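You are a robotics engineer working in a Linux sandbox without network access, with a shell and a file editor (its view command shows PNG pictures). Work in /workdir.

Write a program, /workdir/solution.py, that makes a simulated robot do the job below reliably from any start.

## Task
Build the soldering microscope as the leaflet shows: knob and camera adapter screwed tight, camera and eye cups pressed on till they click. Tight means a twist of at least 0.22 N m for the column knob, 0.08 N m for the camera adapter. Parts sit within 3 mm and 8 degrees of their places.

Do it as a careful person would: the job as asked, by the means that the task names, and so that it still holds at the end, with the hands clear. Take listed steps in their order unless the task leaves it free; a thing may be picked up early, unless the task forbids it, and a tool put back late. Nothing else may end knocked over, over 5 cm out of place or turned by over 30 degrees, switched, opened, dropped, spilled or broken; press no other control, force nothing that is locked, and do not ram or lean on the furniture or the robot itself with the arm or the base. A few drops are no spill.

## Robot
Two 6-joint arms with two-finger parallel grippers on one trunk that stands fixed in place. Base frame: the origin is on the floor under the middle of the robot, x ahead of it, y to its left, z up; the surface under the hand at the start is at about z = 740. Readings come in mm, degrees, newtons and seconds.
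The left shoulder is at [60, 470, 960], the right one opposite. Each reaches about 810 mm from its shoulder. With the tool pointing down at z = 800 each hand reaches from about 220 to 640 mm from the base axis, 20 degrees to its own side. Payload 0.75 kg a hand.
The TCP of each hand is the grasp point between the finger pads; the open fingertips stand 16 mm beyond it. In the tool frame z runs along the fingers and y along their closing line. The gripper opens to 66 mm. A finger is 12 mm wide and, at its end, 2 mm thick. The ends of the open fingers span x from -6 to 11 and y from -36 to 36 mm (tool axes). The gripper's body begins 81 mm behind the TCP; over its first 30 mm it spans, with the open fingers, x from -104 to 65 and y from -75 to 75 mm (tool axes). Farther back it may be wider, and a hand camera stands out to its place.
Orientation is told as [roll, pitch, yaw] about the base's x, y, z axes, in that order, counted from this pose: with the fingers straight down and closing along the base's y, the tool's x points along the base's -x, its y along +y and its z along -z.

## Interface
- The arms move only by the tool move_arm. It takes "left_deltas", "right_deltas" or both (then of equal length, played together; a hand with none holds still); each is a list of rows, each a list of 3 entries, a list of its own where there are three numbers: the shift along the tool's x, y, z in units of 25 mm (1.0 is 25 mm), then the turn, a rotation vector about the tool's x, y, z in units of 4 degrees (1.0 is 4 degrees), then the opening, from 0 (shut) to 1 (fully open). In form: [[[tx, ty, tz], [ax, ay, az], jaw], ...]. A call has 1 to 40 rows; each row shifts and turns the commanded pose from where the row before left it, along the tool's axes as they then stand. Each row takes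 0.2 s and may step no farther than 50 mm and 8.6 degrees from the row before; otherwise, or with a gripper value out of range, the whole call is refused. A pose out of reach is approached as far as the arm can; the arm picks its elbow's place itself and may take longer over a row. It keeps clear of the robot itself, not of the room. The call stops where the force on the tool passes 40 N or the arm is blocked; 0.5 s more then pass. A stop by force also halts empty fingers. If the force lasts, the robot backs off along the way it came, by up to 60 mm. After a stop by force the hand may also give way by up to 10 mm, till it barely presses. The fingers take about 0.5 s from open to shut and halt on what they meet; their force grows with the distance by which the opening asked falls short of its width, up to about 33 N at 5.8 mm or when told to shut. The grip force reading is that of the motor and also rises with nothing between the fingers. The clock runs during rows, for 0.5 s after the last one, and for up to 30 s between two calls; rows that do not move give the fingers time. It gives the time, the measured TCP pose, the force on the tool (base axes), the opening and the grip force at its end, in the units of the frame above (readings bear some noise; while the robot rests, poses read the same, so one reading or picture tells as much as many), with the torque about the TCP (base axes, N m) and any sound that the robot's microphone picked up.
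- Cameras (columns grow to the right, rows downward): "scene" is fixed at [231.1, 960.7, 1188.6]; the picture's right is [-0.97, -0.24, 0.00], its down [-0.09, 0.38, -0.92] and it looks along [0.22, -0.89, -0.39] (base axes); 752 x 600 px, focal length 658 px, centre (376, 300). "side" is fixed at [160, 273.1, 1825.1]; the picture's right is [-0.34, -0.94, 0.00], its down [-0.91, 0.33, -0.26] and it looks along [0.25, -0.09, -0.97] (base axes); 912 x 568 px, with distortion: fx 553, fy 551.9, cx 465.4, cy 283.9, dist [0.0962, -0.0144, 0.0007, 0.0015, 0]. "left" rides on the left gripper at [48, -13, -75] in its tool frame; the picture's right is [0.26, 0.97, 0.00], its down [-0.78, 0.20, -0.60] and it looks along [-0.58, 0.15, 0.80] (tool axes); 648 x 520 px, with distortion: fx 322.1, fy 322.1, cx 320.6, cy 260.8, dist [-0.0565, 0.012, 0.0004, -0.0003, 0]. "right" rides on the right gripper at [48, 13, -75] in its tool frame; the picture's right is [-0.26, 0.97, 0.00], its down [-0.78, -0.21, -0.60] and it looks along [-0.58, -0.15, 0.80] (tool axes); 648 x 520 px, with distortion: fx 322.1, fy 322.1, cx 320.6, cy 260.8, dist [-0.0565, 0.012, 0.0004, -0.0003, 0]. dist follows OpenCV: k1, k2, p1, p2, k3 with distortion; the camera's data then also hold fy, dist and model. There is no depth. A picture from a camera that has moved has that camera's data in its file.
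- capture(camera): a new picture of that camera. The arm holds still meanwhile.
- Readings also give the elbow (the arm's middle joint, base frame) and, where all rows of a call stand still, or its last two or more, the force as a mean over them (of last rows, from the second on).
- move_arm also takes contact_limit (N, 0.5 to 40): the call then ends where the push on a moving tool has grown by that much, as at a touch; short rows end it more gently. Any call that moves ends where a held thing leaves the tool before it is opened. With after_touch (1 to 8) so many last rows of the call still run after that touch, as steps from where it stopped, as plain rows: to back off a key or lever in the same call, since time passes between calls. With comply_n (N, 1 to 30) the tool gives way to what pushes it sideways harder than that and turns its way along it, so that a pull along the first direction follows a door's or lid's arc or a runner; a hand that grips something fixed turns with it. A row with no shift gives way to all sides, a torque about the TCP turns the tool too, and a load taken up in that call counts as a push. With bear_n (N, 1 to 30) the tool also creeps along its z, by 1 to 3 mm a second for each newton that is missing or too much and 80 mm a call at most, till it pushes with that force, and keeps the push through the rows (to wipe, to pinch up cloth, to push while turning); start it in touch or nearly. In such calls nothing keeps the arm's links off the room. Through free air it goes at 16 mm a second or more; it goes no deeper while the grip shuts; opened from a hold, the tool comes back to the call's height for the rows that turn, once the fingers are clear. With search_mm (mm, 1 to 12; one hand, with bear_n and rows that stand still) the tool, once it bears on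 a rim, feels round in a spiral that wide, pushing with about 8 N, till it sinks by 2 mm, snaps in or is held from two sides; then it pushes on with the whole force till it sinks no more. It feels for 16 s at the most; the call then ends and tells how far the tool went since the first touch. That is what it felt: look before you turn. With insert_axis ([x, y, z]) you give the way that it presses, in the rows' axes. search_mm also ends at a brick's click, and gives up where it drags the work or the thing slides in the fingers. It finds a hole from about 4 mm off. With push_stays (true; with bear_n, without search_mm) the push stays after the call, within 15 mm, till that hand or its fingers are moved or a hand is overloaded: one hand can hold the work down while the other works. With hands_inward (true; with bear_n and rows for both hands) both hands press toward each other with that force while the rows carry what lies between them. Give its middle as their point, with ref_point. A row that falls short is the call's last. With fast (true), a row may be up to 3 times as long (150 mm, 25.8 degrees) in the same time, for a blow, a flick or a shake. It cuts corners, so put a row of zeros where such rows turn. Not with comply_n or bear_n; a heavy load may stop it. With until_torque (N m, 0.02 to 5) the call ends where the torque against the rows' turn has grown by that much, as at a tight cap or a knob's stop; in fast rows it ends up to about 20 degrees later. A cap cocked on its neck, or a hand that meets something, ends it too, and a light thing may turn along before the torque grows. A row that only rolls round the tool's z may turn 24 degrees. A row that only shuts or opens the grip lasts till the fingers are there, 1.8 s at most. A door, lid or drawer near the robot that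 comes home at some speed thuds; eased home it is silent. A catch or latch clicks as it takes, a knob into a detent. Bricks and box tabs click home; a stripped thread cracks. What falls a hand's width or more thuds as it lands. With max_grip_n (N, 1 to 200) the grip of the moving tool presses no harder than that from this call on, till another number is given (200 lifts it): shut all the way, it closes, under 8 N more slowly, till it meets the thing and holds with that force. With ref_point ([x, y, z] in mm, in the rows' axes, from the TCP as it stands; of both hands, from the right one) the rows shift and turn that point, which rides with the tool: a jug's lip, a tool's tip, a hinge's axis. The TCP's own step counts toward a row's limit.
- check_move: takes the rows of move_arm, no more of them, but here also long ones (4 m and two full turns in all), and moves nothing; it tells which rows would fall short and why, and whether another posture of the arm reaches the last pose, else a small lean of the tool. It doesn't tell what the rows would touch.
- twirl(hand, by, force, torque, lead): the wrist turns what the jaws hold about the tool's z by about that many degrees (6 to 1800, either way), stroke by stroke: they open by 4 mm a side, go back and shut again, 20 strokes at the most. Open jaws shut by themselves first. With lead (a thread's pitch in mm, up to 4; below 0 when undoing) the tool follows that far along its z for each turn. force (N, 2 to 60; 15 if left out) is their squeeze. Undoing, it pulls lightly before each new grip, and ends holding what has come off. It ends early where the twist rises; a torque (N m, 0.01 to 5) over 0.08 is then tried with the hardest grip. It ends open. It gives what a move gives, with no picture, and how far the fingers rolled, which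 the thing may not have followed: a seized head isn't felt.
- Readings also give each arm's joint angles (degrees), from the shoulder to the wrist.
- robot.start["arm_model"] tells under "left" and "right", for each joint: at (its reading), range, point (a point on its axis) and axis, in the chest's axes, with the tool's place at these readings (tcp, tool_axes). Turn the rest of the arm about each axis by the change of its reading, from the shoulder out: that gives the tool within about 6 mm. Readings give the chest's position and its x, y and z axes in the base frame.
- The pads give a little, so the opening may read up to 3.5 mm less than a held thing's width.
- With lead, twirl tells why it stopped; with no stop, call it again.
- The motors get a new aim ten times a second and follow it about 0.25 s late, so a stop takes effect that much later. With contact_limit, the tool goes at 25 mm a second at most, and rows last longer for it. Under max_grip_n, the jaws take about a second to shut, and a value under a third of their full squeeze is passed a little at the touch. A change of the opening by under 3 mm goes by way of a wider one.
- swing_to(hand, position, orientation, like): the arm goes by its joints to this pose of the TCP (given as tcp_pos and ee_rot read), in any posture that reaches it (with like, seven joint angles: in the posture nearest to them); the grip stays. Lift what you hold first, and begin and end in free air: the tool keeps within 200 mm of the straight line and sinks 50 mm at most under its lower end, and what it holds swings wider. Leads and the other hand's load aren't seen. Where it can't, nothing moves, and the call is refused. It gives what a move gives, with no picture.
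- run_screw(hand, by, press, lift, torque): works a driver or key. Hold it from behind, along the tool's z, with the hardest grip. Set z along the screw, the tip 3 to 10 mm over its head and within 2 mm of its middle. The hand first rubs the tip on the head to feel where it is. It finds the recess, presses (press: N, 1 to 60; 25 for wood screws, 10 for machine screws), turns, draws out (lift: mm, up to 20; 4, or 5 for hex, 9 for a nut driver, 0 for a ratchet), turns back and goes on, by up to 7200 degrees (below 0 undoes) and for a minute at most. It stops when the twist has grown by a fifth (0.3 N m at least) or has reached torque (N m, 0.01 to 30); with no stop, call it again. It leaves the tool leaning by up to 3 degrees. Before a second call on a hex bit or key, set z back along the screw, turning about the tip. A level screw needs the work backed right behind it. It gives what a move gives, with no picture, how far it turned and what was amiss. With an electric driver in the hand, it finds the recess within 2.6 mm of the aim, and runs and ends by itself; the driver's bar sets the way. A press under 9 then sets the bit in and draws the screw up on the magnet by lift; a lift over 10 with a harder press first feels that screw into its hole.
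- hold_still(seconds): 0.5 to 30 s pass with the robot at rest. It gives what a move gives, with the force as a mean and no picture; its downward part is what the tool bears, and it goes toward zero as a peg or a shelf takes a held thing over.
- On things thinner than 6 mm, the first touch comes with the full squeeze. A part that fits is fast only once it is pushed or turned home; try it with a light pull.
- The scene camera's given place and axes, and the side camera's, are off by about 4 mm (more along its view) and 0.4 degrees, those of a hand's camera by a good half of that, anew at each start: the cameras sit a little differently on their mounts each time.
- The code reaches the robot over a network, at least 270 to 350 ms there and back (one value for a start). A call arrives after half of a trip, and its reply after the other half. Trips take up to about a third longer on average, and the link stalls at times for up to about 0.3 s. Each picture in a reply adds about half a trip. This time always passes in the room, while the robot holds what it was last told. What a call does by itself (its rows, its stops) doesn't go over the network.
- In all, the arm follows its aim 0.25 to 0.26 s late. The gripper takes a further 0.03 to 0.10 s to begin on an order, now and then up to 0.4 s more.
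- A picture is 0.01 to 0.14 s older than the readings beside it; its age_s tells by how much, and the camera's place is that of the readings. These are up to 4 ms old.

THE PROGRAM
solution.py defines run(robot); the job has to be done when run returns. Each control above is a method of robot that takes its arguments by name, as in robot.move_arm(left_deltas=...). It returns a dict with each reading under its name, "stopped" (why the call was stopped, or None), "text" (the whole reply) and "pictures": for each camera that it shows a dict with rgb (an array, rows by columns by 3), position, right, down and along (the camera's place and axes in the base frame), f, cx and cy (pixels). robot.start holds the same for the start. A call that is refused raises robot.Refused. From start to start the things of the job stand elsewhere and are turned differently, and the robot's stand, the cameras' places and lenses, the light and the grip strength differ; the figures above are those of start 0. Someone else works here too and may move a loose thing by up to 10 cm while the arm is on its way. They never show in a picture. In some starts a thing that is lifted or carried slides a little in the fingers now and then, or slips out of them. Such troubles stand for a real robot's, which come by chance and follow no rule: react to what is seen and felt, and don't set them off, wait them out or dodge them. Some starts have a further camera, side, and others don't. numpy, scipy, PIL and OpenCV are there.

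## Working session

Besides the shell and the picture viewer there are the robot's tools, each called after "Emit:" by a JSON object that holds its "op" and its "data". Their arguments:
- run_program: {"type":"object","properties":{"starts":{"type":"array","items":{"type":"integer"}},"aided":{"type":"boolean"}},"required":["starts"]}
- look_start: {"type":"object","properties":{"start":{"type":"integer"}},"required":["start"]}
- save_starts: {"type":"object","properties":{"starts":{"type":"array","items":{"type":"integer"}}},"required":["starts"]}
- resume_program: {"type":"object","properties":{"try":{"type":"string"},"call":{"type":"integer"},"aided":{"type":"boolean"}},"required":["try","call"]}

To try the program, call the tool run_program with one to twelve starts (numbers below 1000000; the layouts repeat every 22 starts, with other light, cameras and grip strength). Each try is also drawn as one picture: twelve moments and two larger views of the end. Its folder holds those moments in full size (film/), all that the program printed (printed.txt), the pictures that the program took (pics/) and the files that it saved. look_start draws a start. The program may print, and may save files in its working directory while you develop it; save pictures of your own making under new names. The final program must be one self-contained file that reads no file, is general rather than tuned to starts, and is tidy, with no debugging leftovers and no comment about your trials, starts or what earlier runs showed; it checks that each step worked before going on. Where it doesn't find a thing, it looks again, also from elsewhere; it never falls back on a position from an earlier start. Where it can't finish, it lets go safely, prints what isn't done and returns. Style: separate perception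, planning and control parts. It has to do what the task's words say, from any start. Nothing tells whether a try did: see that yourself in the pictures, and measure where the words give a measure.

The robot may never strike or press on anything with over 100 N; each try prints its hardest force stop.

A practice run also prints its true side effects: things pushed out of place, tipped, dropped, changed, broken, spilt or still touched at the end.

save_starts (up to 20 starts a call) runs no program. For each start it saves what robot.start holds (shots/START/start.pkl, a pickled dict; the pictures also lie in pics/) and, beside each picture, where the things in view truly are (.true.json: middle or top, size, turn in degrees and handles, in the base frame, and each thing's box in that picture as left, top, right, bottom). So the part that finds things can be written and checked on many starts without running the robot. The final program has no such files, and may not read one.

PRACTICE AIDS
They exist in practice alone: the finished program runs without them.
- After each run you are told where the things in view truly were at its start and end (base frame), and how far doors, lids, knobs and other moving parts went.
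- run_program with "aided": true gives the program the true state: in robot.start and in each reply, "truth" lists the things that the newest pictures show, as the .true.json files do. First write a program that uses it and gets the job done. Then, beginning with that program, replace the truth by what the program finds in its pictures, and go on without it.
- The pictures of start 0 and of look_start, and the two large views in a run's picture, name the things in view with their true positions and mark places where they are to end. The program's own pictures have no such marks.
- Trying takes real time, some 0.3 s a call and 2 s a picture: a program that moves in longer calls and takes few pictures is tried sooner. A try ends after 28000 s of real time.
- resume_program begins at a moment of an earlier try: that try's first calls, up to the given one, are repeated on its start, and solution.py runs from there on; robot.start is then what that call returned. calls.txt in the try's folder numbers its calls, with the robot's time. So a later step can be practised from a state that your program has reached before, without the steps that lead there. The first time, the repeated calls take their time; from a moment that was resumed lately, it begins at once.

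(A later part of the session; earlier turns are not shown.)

Emit:
{"op": "run_program", "data": {"starts": [48,49,50,51,54,55,58,59,61,62,63,65], "aided": true}}

```text
start 48: the program ran to its end; ended at 2774 s after 928 calls; force stops 0; side effects: none; picture: runs/031_start48/film.png
truly, at the start (base frame, mm): blue stage plate middle [397.0, 331.0, 753.0], turned -27.0 degrees; stage clip middle [558.0, 355.0, 748.0], turned 71.0 degrees; stage clip middle [637.0, 356.0, 748.0], turned 101.0 degrees; yellow spot lamp middle [351.0, -20.0, 782.0], turned 41.0 degrees; yellow spot lamp middle [715.0, -286.0, 773.0], turned -142.0 degrees; ring light middle [629.0, 128.0, 761.0], turned 153.0 degrees; red guard lens middle [723.0, -199.0, 750.0], turned 22.0 degrees; brass spacer sleeve middle [474.0, -372.0, 760.0], turned 2.0 degrees; focus arm middle [563.0, 275.0, 771.0], turned -90.0 degrees; black column washer middle [372.0, -322.0, 758.0], turned -90.0 degrees; zoom body middle [510.0, -223.0, 788.0], turned 120.0 degrees; prism head middle [573.0, -387.0, 781.0], turned -13.0 degrees; eyepiece middle [374.0, -160.0, 773.0], turned 161.0 degrees; eyepiece middle [317.0, -214.0, 764.0], turned -107.0 degrees; column knob middle [316.0, -402.0, 752.0], turned -114.0 degrees; camera adapter middle [522.0, -521.0, 759.0], turned 116.0 degrees
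truly, at the end (base frame, mm): blue stage plate middle [503.0, -60.0, 767.0], turned 90.0 degrees; stage clip middle [526.0, -94.0, 775.0], turned -91.0 degrees; stage clip middle [526.0, -27.0, 775.0], turned -88.0 degrees; yellow spot lamp middle [504.0, -126.0, 800.0], turned 90.0 degrees; yellow spot lamp middle [503.0, 6.0, 800.0], turned -93.0 degrees; ring light middle [541.0, -62.0, 871.0], turned -89.0 degrees; red guard lens middle [504.0, -63.0, 874.0], turned -7.0 degrees; brass spacer sleeve middle [602.0, -61.0, 894.0], turned -61.0 degrees; focus arm middle [545.0, -62.0, 927.0], turned -89.0 degrees; black column washer middle [602.0, -61.0, 951.0], turned 144.0 degrees; zoom body middle [504.0, -63.0, 930.0], turned 87.0 degrees; prism head middle [497.0, -64.0, 993.0], turned -87.0 degrees; eyepiece middle [472.0, -98.0, 1020.0], turned -54.0 degrees; eyepiece middle [469.0, -32.0, 1020.0], turned 94.0 degrees; column knob middle [601.0, -61.0, 965.0], turned -46.0 degrees; camera adapter middle [516.0, -63.0, 1012.0], turned -103.0 degrees
Trying again: the ring light is not where it was.
The microscope is built.

start 49: the program ran to its end; ended at 2815 s after 954 calls; force stops 0; side effects: none; picture: runs/031_start49/film.png
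truly, at the start (base frame, mm): blue stage plate middle [332.0, 407.0, 752.0], turned 100.0 degrees; stage clip middle [336.0, 250.0, 757.0], turned -67.0 degrees; stage clip middle [437.0, 303.0, 757.0], turned 135.0 degrees; yellow spot lamp middle [679.0, -138.0, 773.0], turned 83.0 degrees; yellow spot lamp middle [454.0, -307.0, 782.0], turned -74.0 degrees; ring light middle [560.0, 255.0, 761.0], turned -90.0 degrees; red guard lens middle [513.0, -208.0, 758.0], turned -104.0 degrees; brass spacer sleeve middle [397.0, -404.0, 751.0], turned 155.0 degrees; focus arm middle [551.0, 479.0, 768.0], turned -159.0 degrees; black column washer middle [372.0, -222.0, 758.0], turned -90.0 degrees; zoom body middle [585.0, -106.0, 788.0], turned 55.0 degrees; prism head middle [626.0, -324.0, 781.0], turned -115.0 degrees; eyepiece middle [315.0, -227.0, 764.0], turned 2.0 degrees; eyepiece middle [349.0, -19.0, 773.0], turned 171.0 degrees; column knob middle [345.0, -104.0, 761.0], turned 96.0 degrees; camera adapter middle [334.0, -379.0, 759.0], turned -127.0 degrees
truly, at the end (base frame, mm): blue stage plate middle [505.0, 41.0, 767.0], turned -90.0 degrees; stage clip middle [528.0, 75.0, 775.0], turned -90.0 degrees; stage clip middle [528.0, 7.0, 775.0], turned -89.0 degrees; yellow spot lamp middle [505.0, 107.0, 800.0], turned -89.0 degrees; yellow spot lamp middle [505.0, -24.0, 800.0], turned 90.0 degrees; ring light middle [542.0, 39.0, 871.0], turned -88.0 degrees; red guard lens middle [504.0, 37.0, 874.0], turned -19.0 degrees; brass spacer sleeve middle [602.0, 41.0, 894.0], turned 30.0 degrees; focus arm middle [546.0, 38.0, 927.0], turned -87.0 degrees; black column washer middle [603.0, 41.0, 951.0], turned 78.0 degrees; zoom body middle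 [505.0, 35.0, 930.0], turned -1.0 degrees; prism head middle [498.0, 35.0, 993.0], turned -87.0 degrees; eyepiece middle [473.0, 0.0, 1020.0], turned -54.0 degrees; eyepiece middle [470.0, 66.0, 1020.0], turned 106.0 degrees; column knob middle [602.0, 41.0, 965.0], turned -158.0 degrees; camera adapter middle [517.0, 35.0, 1012.0], turned 21.0 degrees
Trying again: the focus arm is not where it was.
The microscope is built.

start 50: the program ran to its end; ended at 2908 s after 988 calls; force stops 0; side effects: none; picture: runs/031_start50/film.png
truly, at the start (base frame, mm): blue stage plate middle [388.0, 246.0, 753.0], turned 72.0 degrees; stage clip middle [328.0, -41.0, 751.0], turned 54.0 degrees; stage clip middle [692.0, 147.0, 748.0], turned -160.0 degrees; yellow spot lamp middle [381.0, -274.0, 782.0], turned 154.0 degrees; yellow spot lamp middle [342.0, -121.0, 782.0], turned -140.0 degrees; ring light middle [560.0, 105.0, 761.0], turned -90.0 degrees; red guard lens middle [457.0, -368.0, 758.0], turned -31.0 degrees; brass spacer sleeve middle [315.0, -293.0, 751.0], turned -88.0 degrees; focus arm middle [540.0, 288.0, 771.0], turned 158.0 degrees; black column washer middle [372.0, -372.0, 758.0], turned -90.0 degrees; zoom body middle [532.0, -259.0, 788.0], turned 7.0 degrees; prism head middle [595.0, -533.0, 776.0], turned -22.0 degrees; eyepiece middle [705.0, -384.0, 764.0], turned 176.0 degrees; eyepiece middle [352.0, -189.0, 773.0], turned -13.0 degrees; column knob middle [631.0, -361.0, 761.0], turned -16.0 degrees; camera adapter middle [558.0, -330.0, 768.0], turned 37.0 degrees
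truly, at the end (base frame, mm): blue stage plate middle [504.0, -110.0, 767.0], turned -90.0 degrees; stage clip middle [528.0, -144.0, 775.0], turned -90.0 degrees; stage clip middle [528.0, -76.0, 775.0], turned -90.0 degrees; yellow spot lamp middle [505.0, -44.0, 800.0], turned -90.0 degrees; yellow spot lamp middle [505.0, -176.0, 800.0], turned 90.0 degrees; ring light middle [543.0, -111.0, 871.0], turned -89.0 degrees; red guard lens middle [505.0, -112.0, 874.0], turned -108.0 degrees; brass spacer sleeve middle [603.0, -110.0, 894.0], turned -146.0 degrees; focus arm middle [546.0, -112.0, 927.0], turned -88.0 degrees; black column washer middle [603.0, -111.0, 951.0], turned 13.0 degrees; zoom body middle [505.0, -114.0, 930.0], turned -106.0 degrees; prism head middle [498.0, -114.0, 993.0], turned -89.0 degrees; eyepiece middle [472.0, -81.0, 1020.0], turned 158.0 degrees; eyepiece middle [473.0, -147.0, 1020.0], turned 126.0 degrees; column knob middle [603.0, -110.0, 965.0], turned -48.0 degrees; camera adapter middle [518.0, -113.0, 1012.0], turned 158.0 degrees
Trying again: the focus arm does not sit right.
Trying again: the eye cup is not where it was.
The microscope is built.

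start 51: the program ran to its end; ended at 2994 s after 998 calls; force stops 0; side effects: none; picture: runs/031_start51/film.png
truly, at the start (base frame, mm): blue stage plate middle [321.0, 376.0, 753.0], turned 12.0 degrees; stage clip middle [340.0, 297.0, 757.0], turned 29.0 degrees; stage clip middle [463.0, -96.0, 757.0], turned 60.0 degrees; yellow spot lamp middle [527.0, 169.0, 782.0], turned -10.0 degrees; yellow spot lamp middle [354.0, 158.0, 782.0], turned -21.0 degrees; ring light middle [510.0, 255.0, 761.0], turned -90.0 degrees; red guard lens middle [294.0, -20.0, 758.0], turned 125.0 degrees; brass spacer sleeve middle [596.0, -272.0, 760.0], turned -123.0 degrees; focus arm middle [459.0, 459.0, 769.0], turned 16.0 degrees; black column washer middle [322.0, -222.0, 758.0], turned -90.0 degrees; zoom body middle [565.0, -110.0, 788.0], turned -90.0 degrees; prism head middle [353.0, -424.0, 772.0], turned -127.0 degrees; eyepiece middle [278.0, 127.0, 764.0], turned 170.0 degrees; eyepiece middle [383.0, -246.0, 773.0], turned 139.0 degrees; column knob middle [472.0, -268.0, 761.0], turned -97.0 degrees; camera adapter middle [589.0, -206.0, 768.0], turned -142.0 degrees
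truly, at the end (base frame, mm): blue stage plate middle [453.0, 40.0, 767.0], turned 89.0 degrees; stage clip middle [475.0, 5.0, 775.0], turned -90.0 degrees; stage clip middle [477.0, 73.0, 775.0], turned -90.0 degrees; yellow spot lamp middle [454.0, 105.0, 800.0], turned -93.0 degrees; yellow spot lamp middle [452.0, -27.0, 800.0], turned 90.0 degrees; ring light middle [491.0, 38.0, 871.0], turned -90.0 degrees; red guard lens middle [453.0, 38.0, 874.0], turned -118.0 degrees; brass spacer sleeve middle [551.0, 38.0, 894.0], turned -179.0 degrees; focus arm middle [494.0, 38.0, 927.0], turned -91.0 degrees; black column washer middle [552.0, 38.0, 951.0], turned 57.0 degrees; zoom body middle [454.0, 39.0, 930.0], turned -104.0 degrees; prism head middle [447.0, 39.0, 993.0], turned -90.0 degrees; eyepiece middle [421.0, 72.0, 1021.0], turned -136.0 degrees; eyepiece middle [421.0, 6.0, 1021.0], turned 138.0 degrees; column knob middle [551.0, 38.0, 965.0], turned 145.0 degrees; camera adapter middle [466.0, 39.0, 1012.0], turned -152.0 degrees
Trying again: the stage plate slipped from the fingers.
Trying again: the column knob is not fast.
The microscope is built.

start 54: the program ran to its end; ended at 2753 s after 933 calls; force stops 0; side effects: none; picture: runs/031_start54/film.png
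truly, at the start (base frame, mm): blue stage plate middle [381.0, 314.0, 753.0], turned -174.0 degrees; stage clip middle [616.0, 170.0, 757.0], turned -18.0 degrees; stage clip middle [358.0, 121.0, 757.0], turned 77.0 degrees; yellow spot lamp middle [481.0, 163.0, 782.0], turned -164.0 degrees; yellow spot lamp middle [420.0, -243.0, 782.0], turned 1.0 degrees; ring light middle [560.0, 255.0, 761.0], turned -90.0 degrees; red guard lens middle [594.0, -193.0, 758.0], turned 23.0 degrees; brass spacer sleeve middle [315.0, -325.0, 751.0], turned -178.0 degrees; focus arm middle [591.0, 419.0, 771.0], turned 42.0 degrees; black column washer middle [372.0, -222.0, 758.0], turned -90.0 degrees; zoom body middle [689.0, -87.0, 783.0], turned 4.0 degrees; prism head middle [610.0, -324.0, 781.0], turned -50.0 degrees; eyepiece middle [690.0, -204.0, 764.0], turned -3.0 degrees; eyepiece middle [313.0, -58.0, 764.0], turned -168.0 degrees; column knob middle [509.0, -378.0, 752.0], turned -78.0 degrees; camera adapter middle [469.0, -308.0, 768.0], turned -89.0 degrees
truly, at the end (base frame, mm): blue stage plate middle [505.0, 40.0, 767.0], turned -90.0 degrees; stage clip middle [528.0, 7.0, 775.0], turned -90.0 degrees; stage clip middle [528.0, 75.0, 775.0], turned -90.0 degrees; yellow spot lamp middle [506.0, 107.0, 800.0], turned -86.0 degrees; yellow spot lamp middle [505.0, -25.0, 800.0], turned 90.0 degrees; ring light middle [543.0, 40.0, 871.0], turned -90.0 degrees; red guard lens middle [505.0, 41.0, 874.0], turned 73.0 degrees; brass spacer sleeve middle [603.0, 40.0, 894.0], turned -63.0 degrees; focus arm middle [546.0, 42.0, 927.0], turned -92.0 degrees; black column washer middle [603.0, 40.0, 951.0], turned 56.0 degrees; zoom body middle [505.0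, 43.0, 930.0], turned -33.0 degrees; prism head middle [498.0, 43.0, 993.0], turned -92.0 degrees; eyepiece middle [473.0, 77.0, 1020.0], turned -99.0 degrees; eyepiece middle [471.0, 11.0, 1020.0], turned -90.0 degrees; column knob middle [603.0, 41.0, 965.0], turned 134.0 degrees; camera adapter middle [518.0, 42.0, 1012.0], turned 64.0 degrees
Trying again: the camera adapter is not where it was.
Trying again: the eyepiece slipped from the fingers.
The microscope is built.

start 55: the program ran to its end; ended at 2634 s after 901 calls; force stops 0; side effects: none; picture: runs/031_start55/film.png
truly, at the start (base frame, mm): blue stage plate middle [334.0, 195.0, 753.0], turned 138.0 degrees; stage clip middle [396.0, 318.0, 748.0], turned 144.0 degrees; stage clip middle [303.0, -17.0, 757.0], turned 27.0 degrees; yellow spot lamp middle [657.0, -111.0, 751.0], turned -84.0 degrees; yellow spot lamp middle [304.0, -299.0, 782.0], turned -99.0 degrees; ring light middle [585.0, 80.0, 761.0], turned -170.0 degrees; red guard lens middle [450.0, -432.0, 758.0], turned 81.0 degrees; brass spacer sleeve middle [308.0, -502.0, 760.0], turned -88.0 degrees; focus arm middle [495.0, 285.0, 772.0], turned -8.0 degrees; black column washer middle [322.0, -372.0, 758.0], turned -90.0 degrees; zoom body middle [687.0, -311.0, 769.0], turned 93.0 degrees; prism head middle [563.0, -410.0, 781.0], turned -90.0 degrees; eyepiece middle [400.0, -294.0, 773.0], turned -30.0 degrees; eyepiece middle [488.0, 27.0, 773.0], turned -47.0 degrees; column knob middle [427.0, -521.0, 758.0], turned -87.0 degrees; camera adapter middle [639.0, -499.0, 756.0], turned -87.0 degrees
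truly, at the end (base frame, mm): blue stage plate middle [454.0, -111.0, 767.0], turned 90.0 degrees; stage clip middle [477.0, -77.0, 775.0], turned -90.0 degrees; stage clip middle [477.0, -144.0, 775.0], turned -90.0 degrees; yellow spot lamp middle [454.0, -45.0, 800.0], turned -89.0 degrees; yellow spot lamp middle [454.0, -176.0, 800.0], turned 88.0 degrees; ring light middle [492.0, -113.0, 871.0], turned -88.0 degrees; red guard lens middle [454.0, -115.0, 874.0], turned 106.0 degrees; brass spacer sleeve middle [552.0, -111.0, 894.0], turned 147.0 degrees; focus arm middle [495.0, -115.0, 927.0], turned -86.0 degrees; black column washer middle [552.0, -111.0, 951.0], turned 85.0 degrees; zoom body middle [455.0, -117.0, 930.0], turned 67.0 degrees; prism head middle [448.0, -118.0, 993.0], turned -87.0 degrees; eyepiece middle [424.0, -152.0, 1020.0], turned -34.0 degrees; eyepiece middle [420.0, -87.0, 1020.0], turned -59.0 degrees; column knob middle [552.0, -111.0, 965.0], turned 16.0 degrees; camera adapter middle [467.0, -117.0, 1012.0], turned 1.0 degrees
Trying again: the stage plate is not where it was.
The microscope is built.

start 58: the program ran to its end; ended at 2732 s after 925 calls; force stops 0; side effects: none; picture: runs/031_start58/film.png
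truly, at the start (base frame, mm): blue stage plate middle [418.0, 389.0, 753.0], turned 178.0 degrees; stage clip middle [371.0, 261.0, 757.0], turned 105.0 degrees; stage clip middle [353.0, 197.0, 757.0], turned -74.0 degrees; yellow spot lamp middle [446.0, 155.0, 782.0], turned 172.0 degrees; yellow spot lamp middle [568.0, 181.0, 782.0], turned 10.0 degrees; ring light middle [560.0, 255.0, 761.0], turned -90.0 degrees; red guard lens middle [346.0, -372.0, 755.0], turned 46.0 degrees; brass spacer sleeve middle [592.0, -329.0, 760.0], turned -126.0 degrees; focus arm middle [586.0, 450.0, 769.0], turned -87.0 degrees; black column washer middle [372.0, -222.0, 758.0], turned -90.0 degrees; zoom body middle [510.0, -349.0, 788.0], turned -45.0 degrees; prism head middle [635.0, -222.0, 781.0], turned -16.0 degrees; eyepiece middle [311.0, -117.0, 764.0], turned -141.0 degrees; eyepiece middle [522.0, -204.0, 773.0], turned 47.0 degrees; column knob middle [461.0, -247.0, 761.0], turned 18.0 degrees; camera adapter middle [436.0, -168.0, 768.0], turned 69.0 degrees
truly, at the end (base frame, mm): blue stage plate middle [504.0, 40.0, 767.0], turned -90.0 degrees; stage clip middle [527.0, 74.0, 775.0], turned -90.0 degrees; stage clip middle [527.0, 7.0, 775.0], turned -92.0 degrees; yellow spot lamp middle [504.0, -26.0, 800.0], turned 90.0 degrees; yellow spot lamp middle [504.0, 106.0, 800.0], turned -90.0 degrees; ring light middle [542.0, 39.0, 871.0], turned -90.0 degrees; red guard lens middle [504.0, 39.0, 874.0], turned 132.0 degrees; brass spacer sleeve middle [602.0, 40.0, 894.0], turned 21.0 degrees; focus arm middle [545.0, 41.0, 927.0], turned -91.0 degrees; black column washer middle [602.0, 40.0, 951.0], turned -157.0 degrees; zoom body middle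 [504.0, 41.0, 930.0], turned -43.0 degrees; prism head middle [497.0, 41.0, 993.0], turned -91.0 degrees; eyepiece middle [472.0, 74.0, 1020.0], turned -135.0 degrees; eyepiece middle [471.0, 8.0, 1020.0], turned 85.0 degrees; column knob middle [602.0, 40.0, 965.0], turned 49.0 degrees; camera adapter middle [517.0, 41.0, 1012.0], turned 164.0 degrees
Trying again: the right arm cannot reach that far.
The microscope is built.

start 59: the program ran to its end; ended at 2781 s after 946 calls; force stops 0; side effects: none; picture: runs/031_start59/film.png
truly, at the start (base frame, mm): blue stage plate middle [366.0, 391.0, 753.0], turned -104.0 degrees; stage clip middle [331.0, 21.0, 757.0], turned -80.0 degrees; stage clip middle [336.0, 223.0, 752.0], turned 151.0 degrees; yellow spot lamp middle [442.0, 219.0, 782.0], turned -141.0 degrees; yellow spot lamp middle [426.0, -255.0, 782.0], turned 110.0 degrees; ring light middle [560.0, 255.0, 761.0], turned -90.0 degrees; red guard lens middle [453.0, -158.0, 758.0], turned 75.0 degrees; brass spacer sleeve middle [364.0, -280.0, 760.0], turned -84.0 degrees; focus arm middle [610.0, 453.0, 769.0], turned 62.0 degrees; black column washer middle [372.0, -222.0, 758.0], turned -90.0 degrees; zoom body middle [611.0, -139.0, 788.0], turned -177.0 degrees; prism head middle [579.0, -331.0, 781.0], turned 174.0 degrees; eyepiece middle [315.0, -352.0, 764.0], turned -57.0 degrees; eyepiece middle [391.0, -83.0, 773.0], turned 99.0 degrees; column knob middle [463.0, -353.0, 761.0], turned 21.0 degrees; camera adapter middle [701.0, -282.0, 759.0], turned -96.0 degrees
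truly, at the end (base frame, mm): blue stage plate middle [503.0, 39.0, 767.0], turned 90.0 degrees; stage clip middle [526.0, 72.0, 775.0], turned -90.0 degrees; stage clip middle [526.0, 5.0, 775.0], turned -90.0 degrees; yellow spot lamp middle [503.0, 105.0, 800.0], turned -90.0 degrees; yellow spot lamp middle [503.0, -27.0, 800.0], turned 89.0 degrees; ring light middle [541.0, 38.0, 871.0], turned -89.0 degrees; red guard lens middle [503.0, 38.0, 874.0], turned 21.0 degrees; brass spacer sleeve middle [601.0, 39.0, 894.0], turned -65.0 degrees; focus arm middle [544.0, 37.0, 927.0], turned -88.0 degrees; black column washer middle [601.0, 38.0, 951.0], turned -9.0 degrees; zoom body middle [503.0, 36.0, 930.0], turned -91.0 degrees; prism head middle [496.0, 36.0, 993.0], turned -88.0 degrees; eyepiece middle [469.0, 68.0, 1020.0], turned 173.0 degrees; eyepiece middle [472.0, 2.0, 1021.0], turned -110.0 degrees; column knob middle [601.0, 39.0, 965.0], turned -130.0 degrees; camera adapter middle [516.0, 36.0, 1012.0], turned -19.0 degrees
The microscope is built.

start 61: the program ran to its end; ended at 2690 s after 917 calls; force stops 0; side effects: none; picture: runs/031_start61/film.png
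truly, at the start (base frame, mm): blue stage plate middle [390.0, 341.0, 753.0], turned 127.0 degrees; stage clip middle [356.0, 131.0, 757.0], turned -177.0 degrees; stage clip middle [310.0, 275.0, 748.0], turned 18.0 degrees; yellow spot lamp middle [406.0, 231.0, 782.0], turned 30.0 degrees; yellow spot lamp middle [608.0, -324.0, 782.0], turned -93.0 degrees; ring light middle [560.0, 155.0, 761.0], turned -90.0 degrees; red guard lens middle [522.0, -250.0, 758.0], turned -39.0 degrees; brass spacer sleeve middle [432.0, -353.0, 760.0], turned 106.0 degrees; focus arm middle [593.0, 361.0, 769.0], turned 153.0 degrees; black column washer middle [372.0, -322.0, 758.0], turned -90.0 degrees; zoom body middle [762.0, -324.0, 779.0], turned -91.0 degrees; prism head middle [501.0, -531.0, 772.0], turned 71.0 degrees; eyepiece middle [694.0, -246.0, 764.0], turned -86.0 degrees; eyepiece middle [658.0, -420.0, 773.0], turned -13.0 degrees; column knob middle [515.0, -366.0, 761.0], turned -7.0 degrees; camera adapter middle [363.0, -540.0, 759.0], turned 126.0 degrees
truly, at the end (base frame, mm): blue stage plate middle [504.0, -60.0, 767.0], turned -90.0 degrees; stage clip middle [527.0, -94.0, 775.0], turned -90.0 degrees; stage clip middle [527.0, -26.0, 775.0], turned -90.0 degrees; yellow spot lamp middle [504.0, 6.0, 800.0], turned -90.0 degrees; yellow spot lamp middle [504.0, -126.0, 800.0], turned 90.0 degrees; ring light middle [542.0, -61.0, 871.0], turned -89.0 degrees; red guard lens middle [504.0, -61.0, 874.0], turned -71.0 degrees; brass spacer sleeve middle [602.0, -60.0, 894.0], turned 24.0 degrees; focus arm middle [545.0, -61.0, 927.0], turned -89.0 degrees; black column washer middle [602.0, -60.0, 951.0], turned 154.0 degrees; zoom body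 middle [504.0, -61.0, 930.0], turned -107.0 degrees; prism head middle [497.0, -61.0, 993.0], turned -89.0 degrees; eyepiece middle [471.0, -28.0, 1020.0], turned -104.0 degrees; eyepiece middle [471.0, -94.0, 1020.0], turned 27.0 degrees; column knob middle [602.0, -60.0, 965.0], turned 50.0 degrees; camera adapter middle [516.0, -61.0, 1012.0], turned -59.0 degrees
Trying again: the stage plate slipped from the fingers.
Trying again: the focus arm slipped from the fingers.
Trying again: the focus arm slipped from the fingers.
The microscope is built.

start 62: the program ran to its end; ended at 2870 s after 950 calls; force stops 0; side effects: none; picture: runs/031_start62/film.png
truly, at the start (base frame, mm): blue stage plate middle [334.0, 172.0, 753.0], turned 86.0 degrees; stage clip middle [378.0, 342.0, 748.0], turned -144.0 degrees; stage clip middle [314.0, -68.0, 757.0], turned -176.0 degrees; yellow spot lamp middle [392.0, 58.0, 782.0], turned 23.0 degrees; yellow spot lamp middle [538.0, 27.0, 782.0], turned 97.0 degrees; ring light middle [510.0, 105.0, 761.0], turned -90.0 degrees; red guard lens middle [377.0, -532.0, 754.0], turned 135.0 degrees; brass spacer sleeve middle [277.0, -173.0, 756.0], turned -23.0 degrees; focus arm middle [542.0, 301.0, 771.0], turned 158.0 degrees; black column washer middle [322.0, -372.0, 758.0], turned -90.0 degrees; zoom body middle [582.0, -283.0, 788.0], turned -176.0 degrees; prism head middle [560.0, -477.0, 781.0], turned 101.0 degrees; eyepiece middle [262.0, -331.0, 764.0], turned 164.0 degrees; eyepiece middle [429.0, -288.0, 773.0], turned -37.0 degrees; column knob middle [494.0, -330.0, 761.0], turned -167.0 degrees; camera adapter middle [262.0, -447.0, 759.0], turned 122.0 degrees
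truly, at the end (base frame, mm): blue stage plate middle [454.0, -109.0, 767.0], turned 90.0 degrees; stage clip middle [477.0, -76.0, 775.0], turned -90.0 degrees; stage clip middle [477.0, -144.0, 775.0], turned -90.0 degrees; yellow spot lamp middle [454.0, -176.0, 800.0], turned 88.0 degrees; yellow spot lamp middle [454.0, -44.0, 800.0], turned -95.0 degrees; ring light middle [492.0, -111.0, 871.0], turned -88.0 degrees; red guard lens middle [455.0, -112.0, 874.0], turned 82.0 degrees; brass spacer sleeve middle [552.0, -109.0, 894.0], turned -67.0 degrees; focus arm middle [495.0, -111.0, 927.0], turned -89.0 degrees; black column washer middle [553.0, -110.0, 951.0], turned -117.0 degrees; zoom body middle [455.0, -112.0, 930.0], turned 100.0 degrees; prism head middle [448.0, -112.0, 993.0], turned -89.0 degrees; eyepiece middle [421.0, -80.0, 1020.0], turned -64.0 degrees; eyepiece middle [423.0, -146.0, 1020.0], turned 42.0 degrees; column knob middle [552.0, -110.0, 965.0], turned 122.0 degrees; camera adapter middle [467.0, -112.0, 1012.0], turned -9.0 degrees
Trying again: the focus arm slipped from the fingers.
Trying again: the zoom body slipped from the fingers.
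The microscope is built.

start 63: the program ran to its end; ended at 2770 s after 936 calls; force stops 0; side effects: none; picture: runs/031_start63/film.png
truly, at the start (base frame, mm): blue stage plate middle [304.0, 210.0, 753.0], turned -66.0 degrees; stage clip middle [387.0, 63.0, 757.0], turned 92.0 degrees; stage clip middle [322.0, -48.0, 757.0], turned -140.0 degrees; yellow spot lamp middle [586.0, 24.0, 782.0], turned 72.0 degrees; yellow spot lamp middle [388.0, -509.0, 782.0], turned -44.0 degrees; ring light middle [510.0, 105.0, 761.0], turned -90.0 degrees; red guard lens middle [511.0, -250.0, 758.0], turned 114.0 degrees; brass spacer sleeve middle [321.0, -433.0, 760.0], turned -138.0 degrees; focus arm middle [461.0, 291.0, 771.0], turned -173.0 degrees; black column washer middle [322.0, -372.0, 758.0], turned -90.0 degrees; zoom body middle [687.0, -349.0, 779.0], turned -121.0 degrees; prism head middle [542.0, -367.0, 781.0], turned 50.0 degrees; eyepiece middle [358.0, -238.0, 773.0], turned -149.0 degrees; eyepiece middle [333.0, -302.0, 773.0], turned -17.0 degrees; column knob middle [443.0, -451.0, 761.0], turned 2.0 degrees; camera adapter middle [435.0, -364.0, 768.0], turned 103.0 degrees
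truly, at the end (base frame, mm): blue stage plate middle [455.0, -111.0, 767.0], turned 90.0 degrees; stage clip middle [478.0, -77.0, 775.0], turned -91.0 degrees; stage clip middle [478.0, -145.0, 775.0], turned -90.0 degrees; yellow spot lamp middle [455.0, -45.0, 800.0], turned -90.0 degrees; yellow spot lamp middle [455.0, -177.0, 800.0], turned 91.0 degrees; ring light middle [492.0, -113.0, 871.0], turned -88.0 degrees; red guard lens middle [454.0, -114.0, 874.0], turned 116.0 degrees; brass spacer sleeve middle [552.0, -111.0, 894.0], turned 106.0 degrees; focus arm middle [496.0, -113.0, 927.0], turned -88.0 degrees; black column washer middle [553.0, -111.0, 951.0], turned 142.0 degrees; zoom body middle [455.0, -114.0, 930.0], turned -93.0 degrees; prism head middle [448.0, -115.0, 993.0], turned -87.0 degrees; eyepiece middle [424.0, -149.0, 1020.0], turned -139.0 degrees; eyepiece middle [420.0, -83.0, 1021.0], turned 27.0 degrees; column knob middle [552.0, -111.0, 965.0], turned -86.0 degrees; camera adapter middle [467.0, -114.0, 1012.0], turned 116.0 degrees
Trying again: the ring light slipped from the fingers.
The microscope is built.

start 65: the program ran to its end; ended at 2949 s after 1015 calls; force stops 0; side effects: none; picture: runs/031_start65/film.png
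truly, at the start (base frame, mm): blue stage plate middle [385.0, 197.0, 753.0], turned -103.0 degrees; stage clip middle [459.0, 11.0, 757.0], turned -120.0 degrees; stage clip middle [532.0, 258.0, 757.0], turned 12.0 degrees; yellow spot lamp middle [369.0, 74.0, 773.0], turned -105.0 degrees; yellow spot lamp middle [513.0, -313.0, 782.0], turned 21.0 degrees; ring light middle [610.0, 105.0, 761.0], turned -90.0 degrees; red guard lens middle [540.0, -505.0, 758.0], turned -164.0 degrees; brass spacer sleeve middle [626.0, -386.0, 760.0], turned -25.0 degrees; focus arm middle [655.0, 262.0, 771.0], turned -52.0 degrees; black column washer middle [422.0, -372.0, 758.0], turned -90.0 degrees; zoom body middle [747.0, -238.0, 779.0], turned -2.0 degrees; prism head middle [598.0, -273.0, 781.0], turned 107.0 degrees; eyepiece middle [486.0, 102.0, 773.0], turned 170.0 degrees; eyepiece middle [427.0, -136.0, 773.0], turned 20.0 degrees; column knob middle [700.0, -370.0, 761.0], turned -33.0 degrees; camera adapter middle [779.0, -303.0, 759.0], turned -109.0 degrees
truly, at the end (base frame, mm): blue stage plate middle [553.0, -109.0, 767.0], turned -90.0 degrees; stage clip middle [576.0, -143.0, 775.0], turned -91.0 degrees; stage clip middle [577.0, -75.0, 775.0], turned -89.0 degrees; yellow spot lamp middle [554.0, -43.0, 800.0], turned -91.0 degrees; yellow spot lamp middle [554.0, -175.0, 800.0], turned 90.0 degrees; ring light middle [591.0, -110.0, 871.0], turned -89.0 degrees; red guard lens middle [554.0, -111.0, 874.0], turned -105.0 degrees; brass spacer sleeve middle [652.0, -109.0, 894.0], turned -60.0 degrees; focus arm middle [595.0, -109.0, 927.0], turned -90.0 degrees; black column washer middle [652.0, -109.0, 951.0], turned -150.0 degrees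; zoom body middle [554.0, -110.0, 930.0], turned -23.0 degrees; prism head middle [547.0, -110.0, 993.0], turned -89.0 degrees; eyepiece middle [520.0, -77.0, 1021.0], turned 144.0 degrees; eyepiece middle [522.0, -143.0, 1021.0], turned 150.0 degrees; column knob middle [652.0, -109.0, 965.0], turned -100.0 degrees; camera adapter middle [566.0, -110.0, 1012.0], turned -52.0 degrees
Trying again: the fingers have not closed on the stage clip.
Trying again: the stage clip is not where it was.
Trying again: the column washer does not sit right.
Trying again: the camera adapter seems to lie where no hand can take it.
The microscope is built.
```

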